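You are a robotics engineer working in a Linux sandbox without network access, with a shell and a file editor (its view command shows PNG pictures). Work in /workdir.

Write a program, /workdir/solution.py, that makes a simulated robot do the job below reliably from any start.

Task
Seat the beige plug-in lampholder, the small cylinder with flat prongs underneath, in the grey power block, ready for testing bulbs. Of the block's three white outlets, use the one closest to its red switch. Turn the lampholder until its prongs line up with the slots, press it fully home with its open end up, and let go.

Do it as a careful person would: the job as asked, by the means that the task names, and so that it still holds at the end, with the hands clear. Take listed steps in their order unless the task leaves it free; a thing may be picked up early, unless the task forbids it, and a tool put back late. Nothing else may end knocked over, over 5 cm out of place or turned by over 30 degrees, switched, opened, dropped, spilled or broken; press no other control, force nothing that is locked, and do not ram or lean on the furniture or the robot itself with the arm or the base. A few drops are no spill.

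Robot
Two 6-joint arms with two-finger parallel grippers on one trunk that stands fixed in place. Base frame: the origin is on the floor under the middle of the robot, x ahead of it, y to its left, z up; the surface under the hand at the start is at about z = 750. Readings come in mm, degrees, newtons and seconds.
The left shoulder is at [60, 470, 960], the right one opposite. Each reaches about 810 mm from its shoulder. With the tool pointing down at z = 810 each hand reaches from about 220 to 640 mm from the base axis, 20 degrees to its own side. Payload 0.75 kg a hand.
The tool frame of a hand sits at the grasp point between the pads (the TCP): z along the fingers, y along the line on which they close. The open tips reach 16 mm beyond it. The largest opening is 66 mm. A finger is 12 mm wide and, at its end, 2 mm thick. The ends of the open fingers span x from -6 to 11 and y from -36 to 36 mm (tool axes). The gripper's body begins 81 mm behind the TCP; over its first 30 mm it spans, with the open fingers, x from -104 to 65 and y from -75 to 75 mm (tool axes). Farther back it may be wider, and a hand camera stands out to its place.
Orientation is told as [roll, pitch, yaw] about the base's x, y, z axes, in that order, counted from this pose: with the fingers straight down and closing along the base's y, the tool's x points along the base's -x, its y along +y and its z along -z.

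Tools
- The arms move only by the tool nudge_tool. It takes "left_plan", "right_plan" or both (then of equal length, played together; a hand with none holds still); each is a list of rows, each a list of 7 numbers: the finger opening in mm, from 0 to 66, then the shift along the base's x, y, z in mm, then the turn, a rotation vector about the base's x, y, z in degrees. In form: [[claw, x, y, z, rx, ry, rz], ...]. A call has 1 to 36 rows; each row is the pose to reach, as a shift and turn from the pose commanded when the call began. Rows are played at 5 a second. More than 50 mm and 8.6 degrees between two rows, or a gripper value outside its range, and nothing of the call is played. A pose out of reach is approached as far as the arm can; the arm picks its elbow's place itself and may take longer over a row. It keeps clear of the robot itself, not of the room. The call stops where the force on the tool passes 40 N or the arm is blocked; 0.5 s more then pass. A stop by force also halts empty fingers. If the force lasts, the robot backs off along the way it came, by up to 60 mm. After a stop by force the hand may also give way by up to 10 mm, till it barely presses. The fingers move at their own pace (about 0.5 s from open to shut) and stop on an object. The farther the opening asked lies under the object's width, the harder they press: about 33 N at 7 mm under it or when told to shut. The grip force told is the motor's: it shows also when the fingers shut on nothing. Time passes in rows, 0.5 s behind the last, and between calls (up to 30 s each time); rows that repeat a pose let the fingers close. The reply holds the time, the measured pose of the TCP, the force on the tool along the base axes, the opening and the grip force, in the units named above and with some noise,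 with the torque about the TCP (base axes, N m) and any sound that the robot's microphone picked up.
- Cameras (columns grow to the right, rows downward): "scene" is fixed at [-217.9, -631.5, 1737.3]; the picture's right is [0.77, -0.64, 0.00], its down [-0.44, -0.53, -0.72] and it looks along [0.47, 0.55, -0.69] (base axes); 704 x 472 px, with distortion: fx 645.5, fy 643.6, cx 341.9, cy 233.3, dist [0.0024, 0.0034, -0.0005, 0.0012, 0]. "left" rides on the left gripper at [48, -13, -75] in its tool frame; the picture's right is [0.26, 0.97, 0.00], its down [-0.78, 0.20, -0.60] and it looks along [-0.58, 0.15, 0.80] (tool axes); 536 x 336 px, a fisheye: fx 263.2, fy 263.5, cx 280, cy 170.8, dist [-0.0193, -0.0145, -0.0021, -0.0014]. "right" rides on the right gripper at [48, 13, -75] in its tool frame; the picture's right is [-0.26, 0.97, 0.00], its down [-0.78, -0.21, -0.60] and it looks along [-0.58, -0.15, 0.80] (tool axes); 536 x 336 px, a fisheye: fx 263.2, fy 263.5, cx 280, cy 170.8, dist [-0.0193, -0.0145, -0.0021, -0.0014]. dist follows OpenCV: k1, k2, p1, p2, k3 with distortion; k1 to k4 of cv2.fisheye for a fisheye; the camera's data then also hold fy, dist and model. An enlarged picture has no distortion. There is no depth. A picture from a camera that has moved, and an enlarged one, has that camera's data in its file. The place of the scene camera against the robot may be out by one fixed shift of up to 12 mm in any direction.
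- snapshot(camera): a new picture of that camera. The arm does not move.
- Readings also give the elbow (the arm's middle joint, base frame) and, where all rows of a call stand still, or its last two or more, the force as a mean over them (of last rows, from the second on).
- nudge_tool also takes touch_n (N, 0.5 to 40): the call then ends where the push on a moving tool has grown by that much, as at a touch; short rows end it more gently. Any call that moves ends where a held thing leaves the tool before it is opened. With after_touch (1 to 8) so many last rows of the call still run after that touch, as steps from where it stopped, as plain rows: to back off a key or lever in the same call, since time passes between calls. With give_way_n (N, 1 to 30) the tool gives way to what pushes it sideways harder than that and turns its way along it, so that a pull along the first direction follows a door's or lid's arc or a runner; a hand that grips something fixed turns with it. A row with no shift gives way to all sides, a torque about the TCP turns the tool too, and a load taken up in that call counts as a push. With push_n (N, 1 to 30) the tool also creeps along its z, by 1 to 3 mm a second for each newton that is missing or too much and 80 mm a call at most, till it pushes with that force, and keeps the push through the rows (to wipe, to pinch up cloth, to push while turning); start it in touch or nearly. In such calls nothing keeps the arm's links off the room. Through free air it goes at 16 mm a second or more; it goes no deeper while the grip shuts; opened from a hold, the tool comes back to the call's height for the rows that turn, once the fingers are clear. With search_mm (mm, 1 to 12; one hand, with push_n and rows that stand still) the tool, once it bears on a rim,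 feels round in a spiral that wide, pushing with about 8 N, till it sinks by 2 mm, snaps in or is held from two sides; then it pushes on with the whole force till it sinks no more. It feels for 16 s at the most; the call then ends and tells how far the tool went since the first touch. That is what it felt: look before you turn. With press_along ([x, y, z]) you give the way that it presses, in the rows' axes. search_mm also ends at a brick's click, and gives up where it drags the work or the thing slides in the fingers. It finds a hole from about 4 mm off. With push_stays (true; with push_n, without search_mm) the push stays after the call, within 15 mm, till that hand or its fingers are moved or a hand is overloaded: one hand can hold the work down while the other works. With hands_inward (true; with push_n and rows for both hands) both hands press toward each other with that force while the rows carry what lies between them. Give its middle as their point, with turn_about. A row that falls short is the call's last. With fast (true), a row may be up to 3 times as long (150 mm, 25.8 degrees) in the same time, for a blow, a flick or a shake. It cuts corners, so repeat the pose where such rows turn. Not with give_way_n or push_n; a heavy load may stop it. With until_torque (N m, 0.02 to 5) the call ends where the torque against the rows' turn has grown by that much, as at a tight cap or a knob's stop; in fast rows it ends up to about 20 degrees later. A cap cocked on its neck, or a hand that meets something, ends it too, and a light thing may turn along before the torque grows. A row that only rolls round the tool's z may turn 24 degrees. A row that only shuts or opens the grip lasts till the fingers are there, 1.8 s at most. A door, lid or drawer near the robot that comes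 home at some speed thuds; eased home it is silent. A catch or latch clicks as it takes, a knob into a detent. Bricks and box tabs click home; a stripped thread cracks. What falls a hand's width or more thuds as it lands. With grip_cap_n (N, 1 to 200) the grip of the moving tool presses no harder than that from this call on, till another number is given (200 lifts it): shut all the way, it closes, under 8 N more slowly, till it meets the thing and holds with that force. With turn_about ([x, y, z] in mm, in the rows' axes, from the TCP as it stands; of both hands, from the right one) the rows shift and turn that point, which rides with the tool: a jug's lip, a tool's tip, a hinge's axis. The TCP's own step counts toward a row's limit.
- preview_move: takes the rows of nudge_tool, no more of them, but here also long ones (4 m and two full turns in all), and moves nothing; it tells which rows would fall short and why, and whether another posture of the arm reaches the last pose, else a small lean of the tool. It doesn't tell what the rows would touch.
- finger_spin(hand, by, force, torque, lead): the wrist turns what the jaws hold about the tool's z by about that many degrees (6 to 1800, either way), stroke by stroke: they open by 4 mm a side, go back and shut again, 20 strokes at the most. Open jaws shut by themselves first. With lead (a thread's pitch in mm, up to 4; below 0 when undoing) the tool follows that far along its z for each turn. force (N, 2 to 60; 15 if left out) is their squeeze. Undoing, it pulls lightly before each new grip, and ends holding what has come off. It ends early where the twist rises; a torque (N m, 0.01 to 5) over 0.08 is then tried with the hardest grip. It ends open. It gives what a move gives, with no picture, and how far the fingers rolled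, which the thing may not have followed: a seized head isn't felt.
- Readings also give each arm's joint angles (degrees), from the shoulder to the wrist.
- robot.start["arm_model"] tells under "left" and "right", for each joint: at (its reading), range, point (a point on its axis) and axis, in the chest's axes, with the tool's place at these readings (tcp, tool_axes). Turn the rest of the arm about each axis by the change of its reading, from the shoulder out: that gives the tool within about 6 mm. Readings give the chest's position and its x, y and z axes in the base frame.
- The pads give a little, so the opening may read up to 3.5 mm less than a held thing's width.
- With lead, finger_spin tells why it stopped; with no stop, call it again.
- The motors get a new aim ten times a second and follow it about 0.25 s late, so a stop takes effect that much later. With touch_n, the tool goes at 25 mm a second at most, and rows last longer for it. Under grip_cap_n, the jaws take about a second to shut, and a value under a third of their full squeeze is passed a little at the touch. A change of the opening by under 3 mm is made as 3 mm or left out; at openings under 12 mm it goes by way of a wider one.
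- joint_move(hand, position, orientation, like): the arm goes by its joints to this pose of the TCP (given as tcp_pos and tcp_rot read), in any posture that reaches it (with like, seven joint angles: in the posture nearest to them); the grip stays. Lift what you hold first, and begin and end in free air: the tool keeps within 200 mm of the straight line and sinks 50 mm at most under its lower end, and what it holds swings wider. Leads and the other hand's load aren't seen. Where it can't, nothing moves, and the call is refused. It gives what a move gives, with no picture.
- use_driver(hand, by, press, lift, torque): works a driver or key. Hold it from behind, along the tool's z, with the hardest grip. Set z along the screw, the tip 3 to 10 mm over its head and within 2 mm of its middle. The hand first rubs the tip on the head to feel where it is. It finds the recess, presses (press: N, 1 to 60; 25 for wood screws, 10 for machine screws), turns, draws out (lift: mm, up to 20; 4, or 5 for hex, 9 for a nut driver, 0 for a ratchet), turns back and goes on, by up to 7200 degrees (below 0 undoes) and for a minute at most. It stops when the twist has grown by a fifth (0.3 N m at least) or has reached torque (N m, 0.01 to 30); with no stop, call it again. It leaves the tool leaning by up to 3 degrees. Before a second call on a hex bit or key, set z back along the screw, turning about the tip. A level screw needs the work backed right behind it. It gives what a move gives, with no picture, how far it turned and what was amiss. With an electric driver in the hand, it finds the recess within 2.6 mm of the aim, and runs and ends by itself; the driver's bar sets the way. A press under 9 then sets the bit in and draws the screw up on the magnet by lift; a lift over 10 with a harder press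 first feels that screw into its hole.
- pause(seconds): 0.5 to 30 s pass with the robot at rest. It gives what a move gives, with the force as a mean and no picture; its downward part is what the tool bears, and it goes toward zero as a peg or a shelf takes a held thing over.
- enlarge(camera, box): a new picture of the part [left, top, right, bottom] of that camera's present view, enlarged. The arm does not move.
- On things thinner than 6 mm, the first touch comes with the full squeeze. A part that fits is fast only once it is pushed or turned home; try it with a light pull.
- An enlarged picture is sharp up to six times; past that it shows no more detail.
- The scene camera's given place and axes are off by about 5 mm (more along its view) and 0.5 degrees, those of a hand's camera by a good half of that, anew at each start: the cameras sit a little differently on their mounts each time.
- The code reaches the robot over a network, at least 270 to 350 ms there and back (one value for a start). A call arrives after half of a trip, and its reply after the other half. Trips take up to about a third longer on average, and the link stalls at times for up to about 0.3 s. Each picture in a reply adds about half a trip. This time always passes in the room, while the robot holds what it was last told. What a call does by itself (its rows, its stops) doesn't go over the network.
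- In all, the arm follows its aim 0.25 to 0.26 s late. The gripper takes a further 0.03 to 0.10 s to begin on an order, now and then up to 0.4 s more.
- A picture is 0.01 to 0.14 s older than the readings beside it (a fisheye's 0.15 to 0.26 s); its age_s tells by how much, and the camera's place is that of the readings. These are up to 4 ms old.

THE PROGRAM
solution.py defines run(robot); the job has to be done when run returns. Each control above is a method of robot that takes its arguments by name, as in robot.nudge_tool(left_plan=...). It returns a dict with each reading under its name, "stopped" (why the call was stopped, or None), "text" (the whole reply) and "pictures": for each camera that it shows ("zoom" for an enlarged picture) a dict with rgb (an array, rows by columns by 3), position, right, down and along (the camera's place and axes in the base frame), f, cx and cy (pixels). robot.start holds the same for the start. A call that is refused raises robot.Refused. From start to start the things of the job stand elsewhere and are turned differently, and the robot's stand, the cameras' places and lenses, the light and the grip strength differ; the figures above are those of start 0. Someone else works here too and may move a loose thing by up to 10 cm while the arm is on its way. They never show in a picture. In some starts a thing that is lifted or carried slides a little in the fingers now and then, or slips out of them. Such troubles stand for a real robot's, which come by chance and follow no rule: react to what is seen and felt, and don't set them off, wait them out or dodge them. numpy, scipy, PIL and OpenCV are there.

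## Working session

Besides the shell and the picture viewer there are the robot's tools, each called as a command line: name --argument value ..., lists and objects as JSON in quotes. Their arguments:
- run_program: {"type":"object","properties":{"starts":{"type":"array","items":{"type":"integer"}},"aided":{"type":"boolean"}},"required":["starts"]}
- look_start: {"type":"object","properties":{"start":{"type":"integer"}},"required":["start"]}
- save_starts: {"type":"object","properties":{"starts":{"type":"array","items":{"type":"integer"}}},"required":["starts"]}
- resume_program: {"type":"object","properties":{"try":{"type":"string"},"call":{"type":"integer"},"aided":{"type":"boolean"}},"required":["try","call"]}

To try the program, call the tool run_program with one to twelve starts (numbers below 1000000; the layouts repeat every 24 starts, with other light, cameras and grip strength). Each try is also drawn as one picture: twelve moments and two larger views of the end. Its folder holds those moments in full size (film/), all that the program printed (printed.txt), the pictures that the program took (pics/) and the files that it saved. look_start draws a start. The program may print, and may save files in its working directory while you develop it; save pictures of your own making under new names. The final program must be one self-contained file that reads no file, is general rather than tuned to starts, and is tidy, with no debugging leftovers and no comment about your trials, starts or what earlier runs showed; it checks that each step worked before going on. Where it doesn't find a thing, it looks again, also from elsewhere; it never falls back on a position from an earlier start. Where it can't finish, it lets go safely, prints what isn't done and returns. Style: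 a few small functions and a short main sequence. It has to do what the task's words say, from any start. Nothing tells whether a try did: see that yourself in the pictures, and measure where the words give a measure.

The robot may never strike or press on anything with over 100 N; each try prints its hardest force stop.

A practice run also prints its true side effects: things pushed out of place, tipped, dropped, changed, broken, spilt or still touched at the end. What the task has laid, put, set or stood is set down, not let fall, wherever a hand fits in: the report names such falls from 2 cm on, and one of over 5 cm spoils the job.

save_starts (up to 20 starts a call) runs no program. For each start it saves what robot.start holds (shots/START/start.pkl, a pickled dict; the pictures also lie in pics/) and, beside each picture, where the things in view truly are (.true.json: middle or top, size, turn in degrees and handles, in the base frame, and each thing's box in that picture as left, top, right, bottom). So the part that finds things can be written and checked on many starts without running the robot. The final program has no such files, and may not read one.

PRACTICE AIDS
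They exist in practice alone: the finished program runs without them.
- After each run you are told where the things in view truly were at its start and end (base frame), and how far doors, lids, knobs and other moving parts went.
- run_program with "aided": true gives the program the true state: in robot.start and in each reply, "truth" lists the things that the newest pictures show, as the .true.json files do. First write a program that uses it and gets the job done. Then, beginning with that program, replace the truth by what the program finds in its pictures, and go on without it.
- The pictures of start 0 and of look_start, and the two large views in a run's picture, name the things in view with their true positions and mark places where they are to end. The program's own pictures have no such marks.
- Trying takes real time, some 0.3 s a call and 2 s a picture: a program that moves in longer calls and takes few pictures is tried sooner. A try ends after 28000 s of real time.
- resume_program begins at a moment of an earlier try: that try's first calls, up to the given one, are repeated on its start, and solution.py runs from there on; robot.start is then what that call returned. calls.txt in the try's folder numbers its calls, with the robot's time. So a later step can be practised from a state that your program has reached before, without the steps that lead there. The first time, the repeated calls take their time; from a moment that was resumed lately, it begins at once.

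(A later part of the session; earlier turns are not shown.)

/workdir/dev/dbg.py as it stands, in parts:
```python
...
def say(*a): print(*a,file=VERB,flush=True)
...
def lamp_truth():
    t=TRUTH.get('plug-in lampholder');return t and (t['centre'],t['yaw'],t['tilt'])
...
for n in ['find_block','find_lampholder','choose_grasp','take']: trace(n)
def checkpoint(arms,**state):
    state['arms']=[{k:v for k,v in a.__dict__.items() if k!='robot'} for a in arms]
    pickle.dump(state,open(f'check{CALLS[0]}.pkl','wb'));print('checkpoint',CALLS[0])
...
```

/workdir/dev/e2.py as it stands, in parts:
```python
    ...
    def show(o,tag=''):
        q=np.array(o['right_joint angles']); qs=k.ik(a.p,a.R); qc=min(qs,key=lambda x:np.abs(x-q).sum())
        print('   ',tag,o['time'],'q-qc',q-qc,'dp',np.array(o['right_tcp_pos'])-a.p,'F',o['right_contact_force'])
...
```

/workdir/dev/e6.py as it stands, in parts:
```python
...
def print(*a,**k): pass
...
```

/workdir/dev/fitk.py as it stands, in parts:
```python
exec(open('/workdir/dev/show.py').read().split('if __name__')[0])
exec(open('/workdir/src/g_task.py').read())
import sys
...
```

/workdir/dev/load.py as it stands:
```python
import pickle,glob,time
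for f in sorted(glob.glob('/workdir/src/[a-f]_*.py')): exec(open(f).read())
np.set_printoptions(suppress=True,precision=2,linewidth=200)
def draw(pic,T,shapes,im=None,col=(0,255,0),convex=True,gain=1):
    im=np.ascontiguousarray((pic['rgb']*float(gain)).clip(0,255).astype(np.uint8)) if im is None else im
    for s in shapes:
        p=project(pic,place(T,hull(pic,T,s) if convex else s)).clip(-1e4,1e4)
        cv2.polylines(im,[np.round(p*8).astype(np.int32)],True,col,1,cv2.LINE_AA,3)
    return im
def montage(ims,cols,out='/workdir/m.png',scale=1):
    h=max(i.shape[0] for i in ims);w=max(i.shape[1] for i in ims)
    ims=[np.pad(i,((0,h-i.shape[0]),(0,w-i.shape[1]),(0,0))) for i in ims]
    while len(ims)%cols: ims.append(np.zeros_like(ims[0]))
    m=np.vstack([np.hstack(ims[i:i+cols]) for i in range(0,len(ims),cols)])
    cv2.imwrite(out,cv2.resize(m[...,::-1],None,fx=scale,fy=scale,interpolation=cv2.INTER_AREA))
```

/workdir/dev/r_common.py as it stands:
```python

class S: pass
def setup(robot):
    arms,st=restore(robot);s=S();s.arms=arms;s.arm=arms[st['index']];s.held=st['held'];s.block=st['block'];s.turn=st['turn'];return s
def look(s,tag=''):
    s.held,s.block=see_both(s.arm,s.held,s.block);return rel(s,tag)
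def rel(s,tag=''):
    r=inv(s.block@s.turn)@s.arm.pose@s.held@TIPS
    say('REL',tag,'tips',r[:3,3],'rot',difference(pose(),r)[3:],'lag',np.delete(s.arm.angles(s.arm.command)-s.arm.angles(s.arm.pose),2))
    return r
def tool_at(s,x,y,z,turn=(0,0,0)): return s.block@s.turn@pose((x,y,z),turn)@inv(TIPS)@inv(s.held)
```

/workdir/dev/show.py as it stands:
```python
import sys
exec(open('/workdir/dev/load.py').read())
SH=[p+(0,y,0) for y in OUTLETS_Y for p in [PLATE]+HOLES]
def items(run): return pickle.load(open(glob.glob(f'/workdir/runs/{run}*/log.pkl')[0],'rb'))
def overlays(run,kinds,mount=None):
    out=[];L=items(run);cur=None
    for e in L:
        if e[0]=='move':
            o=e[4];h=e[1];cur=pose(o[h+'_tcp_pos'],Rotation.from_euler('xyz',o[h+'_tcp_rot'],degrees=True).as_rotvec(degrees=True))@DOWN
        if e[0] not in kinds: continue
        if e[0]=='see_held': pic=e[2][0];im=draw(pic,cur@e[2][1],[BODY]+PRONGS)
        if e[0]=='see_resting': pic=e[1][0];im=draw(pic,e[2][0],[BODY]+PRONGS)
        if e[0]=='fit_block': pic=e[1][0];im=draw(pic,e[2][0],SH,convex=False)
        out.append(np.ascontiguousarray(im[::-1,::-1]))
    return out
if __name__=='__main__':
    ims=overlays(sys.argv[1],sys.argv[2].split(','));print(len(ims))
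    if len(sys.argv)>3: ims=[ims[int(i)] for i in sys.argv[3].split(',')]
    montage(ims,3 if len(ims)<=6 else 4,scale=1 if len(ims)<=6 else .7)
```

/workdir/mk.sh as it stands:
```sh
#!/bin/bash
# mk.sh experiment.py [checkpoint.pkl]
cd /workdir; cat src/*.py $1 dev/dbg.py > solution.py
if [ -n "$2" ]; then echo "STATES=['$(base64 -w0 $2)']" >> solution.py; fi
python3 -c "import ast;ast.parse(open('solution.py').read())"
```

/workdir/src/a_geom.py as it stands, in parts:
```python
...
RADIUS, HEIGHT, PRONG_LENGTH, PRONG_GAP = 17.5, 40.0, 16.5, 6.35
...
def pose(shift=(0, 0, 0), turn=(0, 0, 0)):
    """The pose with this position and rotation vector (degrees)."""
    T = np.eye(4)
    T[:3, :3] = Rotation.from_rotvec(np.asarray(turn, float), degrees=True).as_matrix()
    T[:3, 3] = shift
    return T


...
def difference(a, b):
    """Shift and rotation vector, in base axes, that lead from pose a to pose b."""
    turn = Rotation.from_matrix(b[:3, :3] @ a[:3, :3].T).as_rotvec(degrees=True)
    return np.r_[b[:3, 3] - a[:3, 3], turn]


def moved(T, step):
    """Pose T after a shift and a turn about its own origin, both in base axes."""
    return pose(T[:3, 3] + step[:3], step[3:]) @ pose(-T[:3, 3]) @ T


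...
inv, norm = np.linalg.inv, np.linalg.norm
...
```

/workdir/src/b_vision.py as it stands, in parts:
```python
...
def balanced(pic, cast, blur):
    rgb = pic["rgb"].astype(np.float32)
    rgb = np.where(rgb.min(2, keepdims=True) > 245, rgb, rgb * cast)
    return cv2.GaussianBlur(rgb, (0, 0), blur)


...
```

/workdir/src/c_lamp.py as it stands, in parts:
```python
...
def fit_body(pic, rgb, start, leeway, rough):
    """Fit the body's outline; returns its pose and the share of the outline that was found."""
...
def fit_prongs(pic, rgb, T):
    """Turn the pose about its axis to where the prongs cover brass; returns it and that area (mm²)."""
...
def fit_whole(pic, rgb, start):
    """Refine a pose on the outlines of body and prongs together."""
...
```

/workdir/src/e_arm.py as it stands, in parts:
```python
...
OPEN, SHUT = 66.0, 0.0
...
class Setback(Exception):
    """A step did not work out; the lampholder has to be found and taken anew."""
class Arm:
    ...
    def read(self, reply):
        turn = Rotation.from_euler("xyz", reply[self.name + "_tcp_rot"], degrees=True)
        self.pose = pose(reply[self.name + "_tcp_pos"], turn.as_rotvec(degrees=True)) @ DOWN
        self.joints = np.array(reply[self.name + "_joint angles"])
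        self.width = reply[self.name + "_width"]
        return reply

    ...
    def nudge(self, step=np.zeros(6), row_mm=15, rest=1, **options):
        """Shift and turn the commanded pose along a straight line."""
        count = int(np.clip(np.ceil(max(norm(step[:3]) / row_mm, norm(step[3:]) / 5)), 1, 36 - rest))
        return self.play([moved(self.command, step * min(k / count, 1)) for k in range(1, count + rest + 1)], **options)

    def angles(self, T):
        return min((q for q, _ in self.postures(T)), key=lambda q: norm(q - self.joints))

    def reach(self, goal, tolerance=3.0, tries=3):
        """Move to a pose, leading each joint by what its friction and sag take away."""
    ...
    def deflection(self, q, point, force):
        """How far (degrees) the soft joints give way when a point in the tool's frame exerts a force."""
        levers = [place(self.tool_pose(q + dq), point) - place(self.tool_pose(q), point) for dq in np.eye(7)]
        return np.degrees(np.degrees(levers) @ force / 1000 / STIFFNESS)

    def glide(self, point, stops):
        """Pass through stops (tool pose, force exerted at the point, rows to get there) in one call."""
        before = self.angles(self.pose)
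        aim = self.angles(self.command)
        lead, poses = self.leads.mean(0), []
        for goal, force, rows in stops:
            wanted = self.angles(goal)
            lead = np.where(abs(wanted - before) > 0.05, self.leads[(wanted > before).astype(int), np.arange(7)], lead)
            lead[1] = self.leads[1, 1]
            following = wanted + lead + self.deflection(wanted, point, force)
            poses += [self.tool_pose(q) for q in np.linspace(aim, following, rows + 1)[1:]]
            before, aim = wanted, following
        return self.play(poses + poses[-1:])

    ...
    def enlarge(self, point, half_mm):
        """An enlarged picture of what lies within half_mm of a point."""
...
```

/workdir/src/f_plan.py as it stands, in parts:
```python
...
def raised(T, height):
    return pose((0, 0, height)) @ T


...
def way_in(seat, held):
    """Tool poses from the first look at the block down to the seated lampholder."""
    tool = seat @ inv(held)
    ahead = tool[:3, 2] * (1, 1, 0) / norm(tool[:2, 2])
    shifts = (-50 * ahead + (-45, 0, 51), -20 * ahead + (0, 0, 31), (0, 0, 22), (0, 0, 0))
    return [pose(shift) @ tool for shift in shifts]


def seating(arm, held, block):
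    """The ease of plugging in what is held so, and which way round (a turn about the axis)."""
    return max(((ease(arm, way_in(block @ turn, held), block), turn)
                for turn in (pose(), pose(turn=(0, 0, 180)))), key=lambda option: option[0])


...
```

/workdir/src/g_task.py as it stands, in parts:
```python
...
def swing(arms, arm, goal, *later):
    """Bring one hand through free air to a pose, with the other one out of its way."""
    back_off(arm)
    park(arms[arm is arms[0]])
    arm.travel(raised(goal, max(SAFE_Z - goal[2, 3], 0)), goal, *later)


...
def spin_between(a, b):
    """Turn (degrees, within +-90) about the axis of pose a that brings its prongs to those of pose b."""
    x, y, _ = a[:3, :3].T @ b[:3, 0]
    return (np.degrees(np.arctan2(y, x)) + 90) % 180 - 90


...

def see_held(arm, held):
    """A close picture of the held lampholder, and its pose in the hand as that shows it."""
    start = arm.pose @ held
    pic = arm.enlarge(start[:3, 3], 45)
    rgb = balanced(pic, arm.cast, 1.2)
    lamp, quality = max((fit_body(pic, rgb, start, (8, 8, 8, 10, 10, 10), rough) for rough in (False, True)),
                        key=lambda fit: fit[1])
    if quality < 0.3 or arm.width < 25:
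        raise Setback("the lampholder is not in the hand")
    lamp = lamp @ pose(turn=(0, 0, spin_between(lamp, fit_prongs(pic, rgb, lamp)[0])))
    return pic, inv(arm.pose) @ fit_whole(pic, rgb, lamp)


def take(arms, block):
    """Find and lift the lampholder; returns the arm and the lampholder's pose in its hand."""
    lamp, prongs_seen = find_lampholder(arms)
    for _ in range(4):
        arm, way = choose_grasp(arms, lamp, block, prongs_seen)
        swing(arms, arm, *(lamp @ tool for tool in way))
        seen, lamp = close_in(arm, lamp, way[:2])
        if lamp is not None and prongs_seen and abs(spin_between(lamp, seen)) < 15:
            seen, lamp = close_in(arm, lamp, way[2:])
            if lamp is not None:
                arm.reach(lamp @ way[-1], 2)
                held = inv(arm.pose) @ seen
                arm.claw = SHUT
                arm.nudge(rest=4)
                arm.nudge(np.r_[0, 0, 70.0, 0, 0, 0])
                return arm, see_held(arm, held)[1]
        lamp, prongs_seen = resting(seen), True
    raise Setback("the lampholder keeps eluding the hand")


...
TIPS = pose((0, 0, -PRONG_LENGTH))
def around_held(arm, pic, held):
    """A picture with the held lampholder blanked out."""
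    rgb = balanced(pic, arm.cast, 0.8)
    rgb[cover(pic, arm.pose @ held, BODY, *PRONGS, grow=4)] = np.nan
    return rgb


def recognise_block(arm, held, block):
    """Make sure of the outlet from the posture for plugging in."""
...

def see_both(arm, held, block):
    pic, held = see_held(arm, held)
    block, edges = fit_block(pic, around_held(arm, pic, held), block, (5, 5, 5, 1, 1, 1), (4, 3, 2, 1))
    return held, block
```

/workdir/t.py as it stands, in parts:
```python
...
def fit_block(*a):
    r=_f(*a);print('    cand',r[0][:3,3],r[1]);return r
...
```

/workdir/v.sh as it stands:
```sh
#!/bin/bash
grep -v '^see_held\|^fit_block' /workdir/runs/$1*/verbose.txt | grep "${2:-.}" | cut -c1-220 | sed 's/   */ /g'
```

```bash
cd /workdir; python3 - <<'E'
s=open('src/g_task.py').read()
old=s[s.index('def see_held'):s.index('def take(')]
new='''def see_held(arm, held, prongs=True):
    """A close picture of the held lampholder, and its pose in the hand as that shows it."""
    start = arm.pose @ held
    pic = arm.enlarge(start[:3, 3], 45)
    rgb = balanced(pic, arm.cast, 1.2)
    lamp, quality = max((fit_body(pic, rgb, start, (8, 8, 8, 10, 10, 10), rough) for rough in (False, True)),
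                        key=lambda fit: fit[1])
    if quality < 0.3 or arm.width < 25:
        raise Setback("the lampholder is not in the hand")
    if prongs:
        lamp = lamp @ pose(turn=(0, 0, spin_between(lamp, fit_prongs(pic, rgb, lamp)[0])))
        lamp = fit_whole(pic, rgb, lamp)
    return pic, inv(arm.pose) @ lamp


'''
s=s.replace(old,new)
s=s[:s.index('def see_both')]+'''def see_both(arm, held, block, prongs=True):
    """The lampholder's pose in the hand and the block's pose, from one close picture."""
    pic, held = see_held(arm, held, prongs)
    block, edges = fit_block(pic, around_held(arm, pic, held), block, (5, 5, 5, 1, 1, 1), (4, 3, 2, 1))
    return held, block


def tips_at(block, held, position, tilt=0):
    """The tool pose that puts the prongs' tips at a position over the outlet, tilted along the slots."""
    return block @ pose(position, (0, tilt, 0)) @ inv(held @ TIPS)


def depth(arm, held, block):
    """How far (mm) the prongs are in their slots."""
    x, y, z, *_ = difference(pose(), inv(block) @ arm.pose @ held @ TIPS)
    return -z if np.hypot(x, y) < 3 else 0


def slide_in(arm, held, block):
    """Slide the tilted prongs lightly over the outlet: their low corners catch, then they drop in."""
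    sx, sy, _ = np.sign((block[:3, 3] - arm.shoulder) @ block[:3, :3])
    for attempt in range(6):
        start = (2, 3, 1)[attempt % 3]
        for y, z in ((-8, 11), (-5, 4)):
            arm.reach(tips_at(block, held, (-sx * start, sy * y, z), 6 * sx), 1, 1)
            held, block = see_both(arm, held, block)
        touch = 0.8 + 0.2 * attempt
        stops = (((-start, -3, 0), (0, 0, -1), 4), ((-start, 3, 0), (0, 0.5, -1), 10),
                 ((3, 0, 0), (0.7, 0.25, -1), 10), ((0, 0, -3), (0, 0, -2.5), 4))
        arm.glide(held @ TIPS, [(tips_at(block, held, np.multiply(position, (sx, sy, 1)), 6 * sx),
                                 block[:3, :3] @ np.multiply(force, (sx, sy, 1)) * touch, rows)
                                for position, force, rows in stops])
        held, block = see_both(arm, held, block)
        if depth(arm, held, block) > 1.5:
            return held, block
        arm.reach(raised(arm.pose, 15))
    raise Setback("the prongs do not find the slots")


def press_home(arm, held, block):
    """Set the lampholder upright and push ever harder until it is down on the outlet."""
    reached = depth(arm, held, block)
    for push, ahead in ((3, 0), (10, 7), (14, 14), (18, 14), (22, 14), (26, 14)):
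        goal = tips_at(block, held, (0, 0, -min(reached + ahead, PRONG_LENGTH)))
        arm.glide(held @ TIPS, [(goal, -push * block[:3, 2], 6)])
        held, block = see_both(arm, held, block, prongs=False)
        before, reached = reached, depth(arm, held, block)
        if reached > PRONG_LENGTH - 1.5 and reached - before < 0.3:
            return held, block
    raise Setback("the lampholder does not go home")


def let_go(arm, held):
    """Ease the push, open the fingers a little and draw them back."""
    arm.glide(held, [(arm.pose, np.zeros(3), 6)])
    arm.claw = 2 * RADIUS + 12
    arm.nudge(rest=3)
    arm.reach(moved(arm.pose, np.r_[-35 * arm.pose[:3, 2] + (0, 0, 12), 0, 0, 0]), tries=1)
    arm.claw = OPEN
    arm.nudge(rest=2)


def plug_in(arms, arm, held, block):
    held = held @ seating(arm, held, block)[1]
    way = way_in(block, held)
    swing(arms, arm, *way)
    arm.reach(way[0])
    held = see_held(arm, held)[1]
    block = recognise_block(arm, held, block)
    arm.reach(way_in(block, held)[1])
    held, block = slide_in(arm, *see_both(arm, held, block))
    held, block = press_home(arm, held, block)
    let_go(arm, held)
    return block
'''
open('src/g_task.py','w').write(s)
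s=open('src/e_arm.py').read()
s=s.replace('''def glide(self, point, stops):
        """Pass through stops (tool pose, force exerted at the point, rows to get there) in one call."""''','''def glide(self, contact, stops):
        """Pass through stops (tool pose, force exerted at the contact, rows to get there) in one call."""''')
s=s.replace("self.deflection(wanted, point, force)","self.deflection(wanted, contact[:3, 3], force)")
open('src/e_arm.py','w').write(s)
s=open('dev/dbg.py').read()
s=s.replace("def checkpoint","""_see_both=see_both
def see_both(arm,held,block,prongs=True):
    held,block=_see_both(arm,held,block,prongs);r=inv(block)@arm.pose@held@TIPS
    say('REL tips',r[:3,3],'rot',difference(pose(),r)[3:],'lag',np.delete(arm.angles(arm.command)-arm.angles(arm.pose),2),lamp_truth())
    return held,block
def checkpoint""")
open('dev/dbg.py','w').write(s)
E
cat dev/r_common.py - > dev/r4.py <<'E'
def run(robot):
    s=setup(robot);arm=s.arm
    held,block=slide_in(arm,*see_both(arm,s.held@s.turn,s.block))
    held,block=press_home(arm,held,block)
    let_go(arm,held)
    pic=arm.enlarge(block[:3,3],50)
    checkpoint(s.arms,index=s.arms.index(arm),held=held,block=block,turn=pose(),pic=pic)
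E
./mk.sh dev/r4.py runs/016_start19/check45.pkl
```

```text
(no output)
```

resume_program --try "016_start19" --call 45 --aided true

```text
start 19: the program ran to its end; ended at 101 s after 24 calls; force stops 0; side effects: none; picture: runs/021_start19/film.png
truly, at the start (base frame, mm): plug-in lampholder middle [375.0, 40.0, 778.0], turned 106.0 degrees; right bench outlet middle [490.0, -95.0, 781.0], turned -90.0 degrees; reset button middle [480.0, -134.0, 792.0], slid to -0.0 (shut 0.0, open 3.0); power block switch middle [490.0, -192.0, 794.0], turned to -12.0 degrees (shut -12.0, open 12.0); dimmer knob middle [490.0, -263.0, 797.0], turned to 135.0 degrees (shut -135.0, open 135.0); test button middle [500.0, -134.0, 792.0], slid to -0.0 (shut 0.0, open 3.0); outlet tester middle [578.0, 109.0, 763.0], turned -107.0 degrees; battery cap middle [575.0, 23.0, 759.0], turned 99.0 degrees; pliers middle [433.0, -299.0, 758.0], turned 88.0 degrees; voltage pen middle [585.0, -50.0, 759.0], turned 99.0 degrees; fourth lampholder middle [529.0, 403.0, 767.0], turned to 0.0 degrees (shut -2.0, open 2.0); insulating tape middle [500.0, -372.0, 759.0], turned -90.0 degrees; cross screwdriver middle [595.0, -275.0, 765.0], turned -84.0 degrees
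truly, at the end (base frame, mm): plug-in lampholder middle [490.0, -95.0, 802.0], turned 92.0 degrees; right bench outlet middle [490.0, -95.0, 781.0], turned -90.0 degrees; reset button middle [480.0, -134.0, 792.0], slid to -0.0 (shut 0.0, open 3.0); test button middle [500.0, -134.0, 792.0], slid to -0.0 (shut 0.0, open 3.0); power block switch middle [490.0, -192.0, 794.0], turned to -12.0 degrees (shut -12.0, open 12.0); dimmer knob middle [490.0, -263.0, 797.0], turned to 135.0 degrees (shut -135.0, open 135.0); voltage pen button middle [588.0, -64.0, 770.0], slid to -0.0 (shut 0.0, open 2.0); voltage pen middle [585.0, -50.0, 759.0], turned 99.0 degrees; cross screwdriver middle [595.0, -275.0, 765.0], turned -84.0 degrees; battery cap middle [575.0, 23.0, 759.0], turned 99.0 degrees; pliers middle [433.0, -299.0, 758.0], turned 88.0 degrees; chrome cover plate middle [700.0, -130.0, 760.0], turned -90.0 degrees; insulating tape middle [500.0, -372.0, 759.0], turned -90.0 degrees; outlet tester middle [578.0, 109.0, 763.0], turned -107.0 degrees; fourth lampholder middle [529.0, 403.0, 767.0], turned to 0.0 degrees (shut -2.0, open 2.0); extension cord middle [442.0, 488.0, 754.0]
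truly, parts that move: reset button slides from 0 (shut) to 3 (open) mm: -0 at the start, -0 to -0 on the way, -0 at the end; power block switch turns from -12 (shut) to 12 (open) degrees: -12 at the start, -12 to -12 on the way, -12 at the end; dimmer knob turns from -135 (shut) to 135 (open) degrees: 135 at the start, 135 to 135 on the way, 135 at the end; test button slides from 0 (shut) to 3 (open) mm: -0 at the start, -0 to -0 on the way, -0 at the end; fourth lampholder turns from -2 (shut) to 2 (open) degrees: 0 at the start, 0 to 0 on the way, 0 at the end; voltage pen button slides from 0 (shut) to 2 (open) mm: -0 at the start, -0 to -0 on the way, -0 at the end
checkpoint 24
```

```bash
cd /workdir; ./v.sh 021; grep '^see_held\|^fit_block' runs/021*/verbose.txt | sed 's/truth.*//' | tail -12
```

```text
REL tips [ -4.7 -20.1 12.5] rot [ 1.4 -0.6 -0.6] lag [-0.1 -0.3 -0.6 0.4 0.3 -0.3] ([485.0, -116.0, 831.0], 90.0, 0)
 nudge r 65.6 step [ 0. 7.1 14.9 -2.1 -1.4 6.6 1.1] -> [492.1, -112.2, 844.2] [11.0, -44.7, 65.2] F [-16.0, -8.8, 3.2] w 33.8 
REL tips [-0.8 -7. 8.5] rot [-0.1 5.9 -1.2] lag [ 0.2 -0.3 -0.8 0.1 0.2 0.1] ([492.0, -103.0, 828.0], 91.0, 6)
 nudge r 67.5 step [ 0. -1. 2.3 -4.8 0.3 0. 1.2] -> [490.6, -109.8, 839.6] [11.5, -44.8, 66.2] F [-16.4, -7.9, 3.9] w 33.8 
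REL tips [-3. -5. 4.3] rot [-0.9 6.4 -0.9] lag [ 0.2 -0.4 -0.6 0.5 -0.1 -0.4] ([490.0, -101.0, 824.0], 92.0, 7)
 nudge r 74.8 step [ 0. -3.1 1.5 -16.1 0.1 0.6 1. ] -> [493.2, -104.5, 831.3] [11.4, -46.1, 67.1] F [9.9, 5.1, 4.1] w 33.8 
REL tips [-0.1 0.3 -3.8] rot [-0.6 5.7 -2. ] lag [ 0.2 -0.2 0.3 -0.4 0.1 0.4] ([492.0, -95.0, 815.0], 93.0, 6)
 nudge r 77.6 step [ 0. -4.9 -0.2 -2.5 0.6 -5.8 2. ] -> [490.3, -104.8, 827.2] [4.5, -48.3, 73.7] F [16.5, 8.2, 2.7] w 33.8 
REL tips [-0.1 0.3 -7.2] rot [ 1.9 0.3 -1.6] lag [ 0.3 -0.7 0.9 0. -0.1 -0.7] ([490.0, -95.0, 811.0], 95.0, 1)
 nudge r 80.5 step [ 0. -0.3 0.8 -19.5 -2.9 0.4 1.8] -> [489.9, -104.1, 824.1] [2.9, -46.7, 76.1] F [-10.2, -8.6, 18.0] w 33.8 
REL tips [ 0.5 0.2 -9.8] rot [ 1.5 -1.5 1.9] lag [ 0.3 1.6 -0.4 -1.2 0.1 -0. ] ([490.0, -95.0, 808.0], 96.0, 0)
 nudge r 83.3 step [ 0. -3.2 -1.1 -9.7 -2.2 1.6 -2. ] -> [491.1, -102.6, 822.6] [4.1, -45.2, 73.3] F [-4.7, -7.0, 21.8] w 33.8 
REL tips [ 1.1 1.4 -12.1] rot [-0.9 0.2 -0. ] lag [ 0.5 2. 0.3 -1.5 -0.4 0. ] ([491.0, -94.0, 807.0], 94.0, 3)
 nudge r 86.1 step [ 0. -5.9 -8.3 -10.7 0.1 0.4 -0.2] -> [489.9, -103.8, 820.0] [2.5, -46.1, 74.7] F [14.1, 8.1, 21.7] w 33.8 
REL tips [ 0.6 0.5 -14.1] rot [ 0.5 -1. 1. ] lag [-0. 2.2 1.5 -1.5 -0.1 0.3] ([490.0, -95.0, 805.0], 94.0, 0)
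 nudge r 88.9 step [ 0. -1.3 4.3 -3.1 -1.2 -0.2 0.1] -> [489.4, -103.9, 817.8] [2.6, -45.0, 73.9] F [-0.3, -3.6, 24.7] w 33.8 heard: snap
REL tips [ 0.1 -0.1 -16.2] rot [ 0.2 -1.1 1.5] lag [ 0.5 2.6 0.8 -1.9 -0.2 0.3] ([490.0, -95.0, 803.0], 93.0, 1)
 nudge r 91.7 step [ 0. -4.4 -0.8 -6.6 -1.4 0.9 -0.8] -> [489.4, -103.7, 816.5] [2.9, -44.0, 72.7] F [1.1, -2.2, 25.0] w 33.8 
REL tips [ -0.2 -0.6 -16.2] rot [-1.4 0. -0.5] lag [ 0.7 2.9 1.4 -1.7 -0.3 -0.1] ([490.0, -95.0, 802.0], 92.0, 0)
 nudge r 94.5 step [ 0. 20.7 7.6 42.1 3.8 -3.2 -1.7] -> [489.3, -103.5, 816.5] [2.9, -44.0, 72.7] F [-4.6, -3.8, 6.6] w 33.7 
 nudge r 96.3 step [47. 0. 0. 0. 0. 0. 0.] -> [489.3, -103.5, 816.3] [2.9, -44.0, 72.8] F [-3.0, -1.0, 5.1] w 46.8 
 nudge r 98.3 step [ 47. -3.9 -24.4 55.9 0.8 -1.6 -0. ] -> [485.0, -127.4, 853.1] [2.9, -43.8, 72.6] F [15.5, 9.4, -8.7] w 46.8 
 nudge r 100.0 step [66. 0. 0. 0. 0. 0. 0.] -> [484.2, -127.9, 853.0] [2.9, -43.7, 72.5] F [15.3, 8.4, -7.8] w 65.7 
see_held pic [[19.3  1.2 21.6] z[-72.   0. -69.] yaw165] 
fit_block [[ 488.1 -100.6  789.2] z[  4.  -1. 100.] yaw89] 117 
see_held pic [[18.8  0.9 21.6] z[-70.   2. -71.] yaw163] 
fit_block [[ 488.3 -100.7  789. ] z[  4.  -1. 100.] yaw89] 85 
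see_held pic [[18.5  1.  22.9] z[-72.   1. -69.] yaw162] 
fit_block [[ 488.  -100.5  789.1] z[  4.  -1. 100.] yaw89] 87 
see_held pic [[18.5  1.1 22.1] z[-71.   1. -71.] yaw162] 
fit_block [[ 488.3 -100.6  789. ] z[  4.  -1. 100.] yaw88] 84 
see_held pic [[18.3  1.3 22.1] z[-70.   1. -72.] yaw161] 
fit_block [[ 488.1 -100.6  789. ] z[  4.  -2. 100.] yaw88] 59 
see_held pic [[17.2  1.1 21.2] z[-70.   0. -71.] yaw162] 
fit_block [[ 488.2 -100.7  789. ] z[  4.  -2. 100.] yaw88] 63 
```

```bash
cd /workdir; python3 - <<'E'
exec(open('dev/show.py').read().split('if __name__')[0])
ims=overlays('021',['see_held','fit_block'])[-4:]
st=pickle.load(open('runs/021_start19/check24.pkl','rb'))
ims.append(np.ascontiguousarray(st['pic']['rgb'][::-1,::-1]))
montage(ims,3)
for e in items('021'):
    if e[0]=='move' and 'snap' in e[4]['text']: print({k:v for k,v in e[4].items() if 'left' not in k and 'right' not in k and k not in('text','truth')})
E
```

```text
Traceback (most recent call last):
  File "<stdin>", line 2, in <module>
  File "<string>", line 11, in overlays
ValueError: matmul: Input operand 0 does not have enough dimensions (has 0, gufunc core with signature (n?,k),(k,m?)->(n?,m?) requires 1)
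```

View /workdir/m.png

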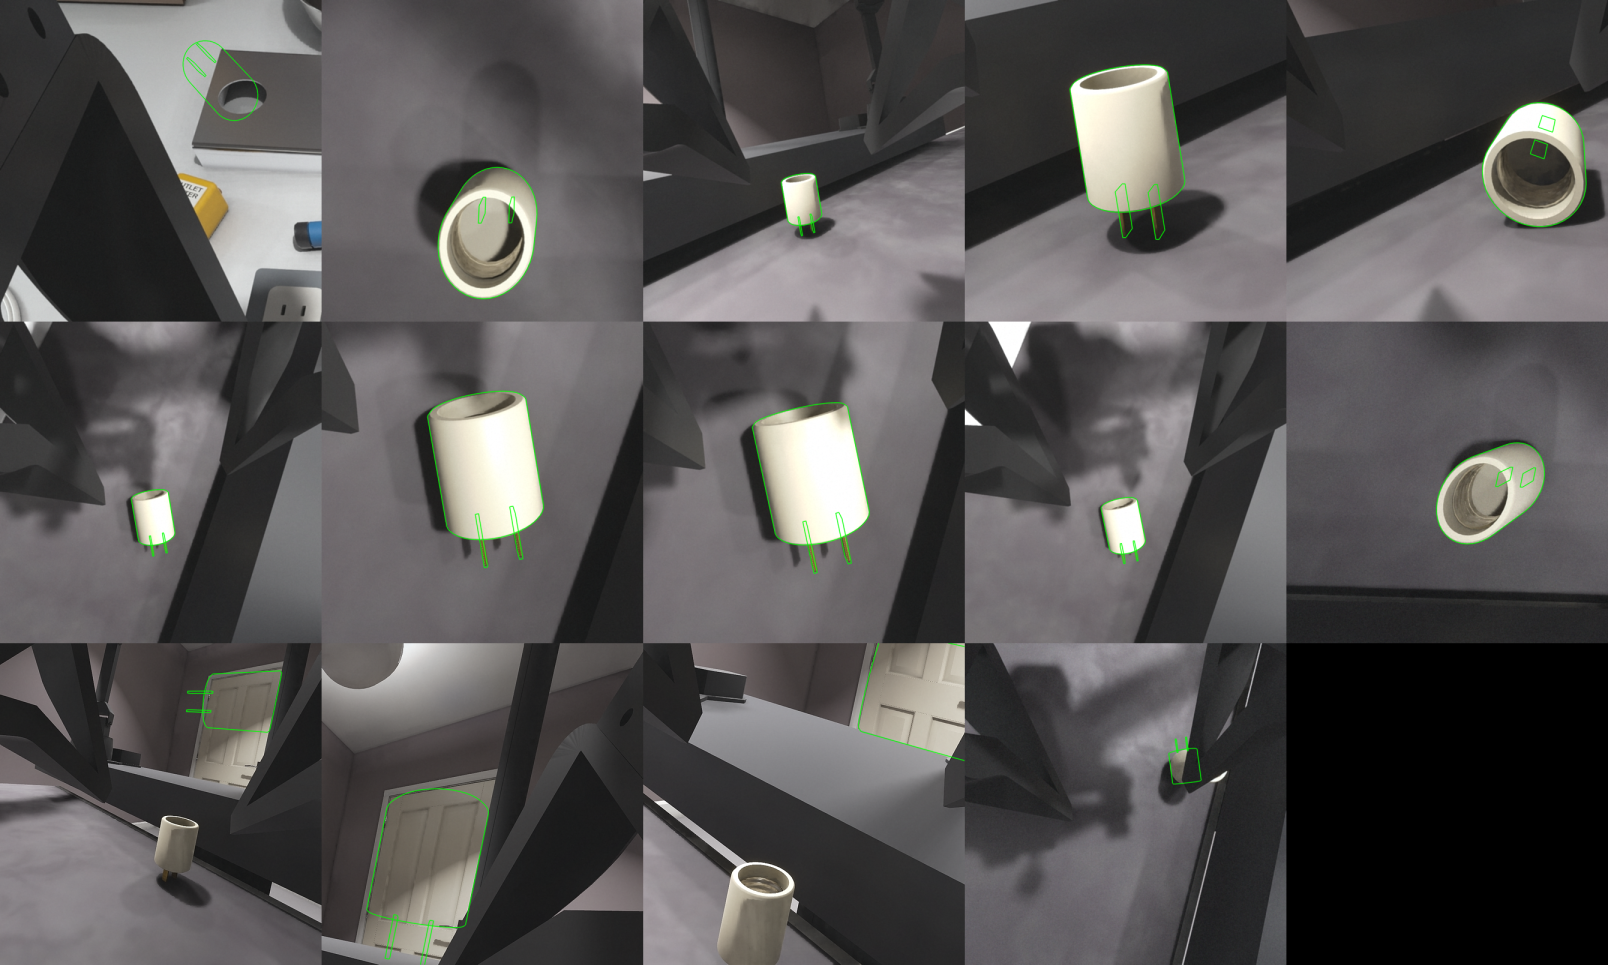

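```bash
cd /workdir; sed -i "s/if e\[0\] not in kinds: continue/if e[0] not in kinds or cur is None: continue/" dev/show.py; python3 - <<'E'
exec(open('dev/show.py').read().split('if __name__')[0])
ims=overlays('021',['see_held','fit_block'])[-2:]
st=pickle.load(open('runs/021_start19/check24.pkl','rb'))
ims.append(np.ascontiguousarray(st['pic']['rgb'][::-1,::-1]))
montage(ims,3)
for e in items('021'):
    if e[0]=='move' and 'snap' in e[4]['text']: print({k:v for k,v in e[4].items() if 'left' not in k and 'right' not in k and k not in('text','truth')})
E
```

```text
{'stopped': None, 'time': 88.9, 'chest position': [-0.2, 0.1, 960.0], 'chest axes': [[1.0, 0.0, 0.0004], [0.0, 1.0, -0.0001], [-0.0004, 0.0001, 1.0]], 'heard': 'snap'}
```

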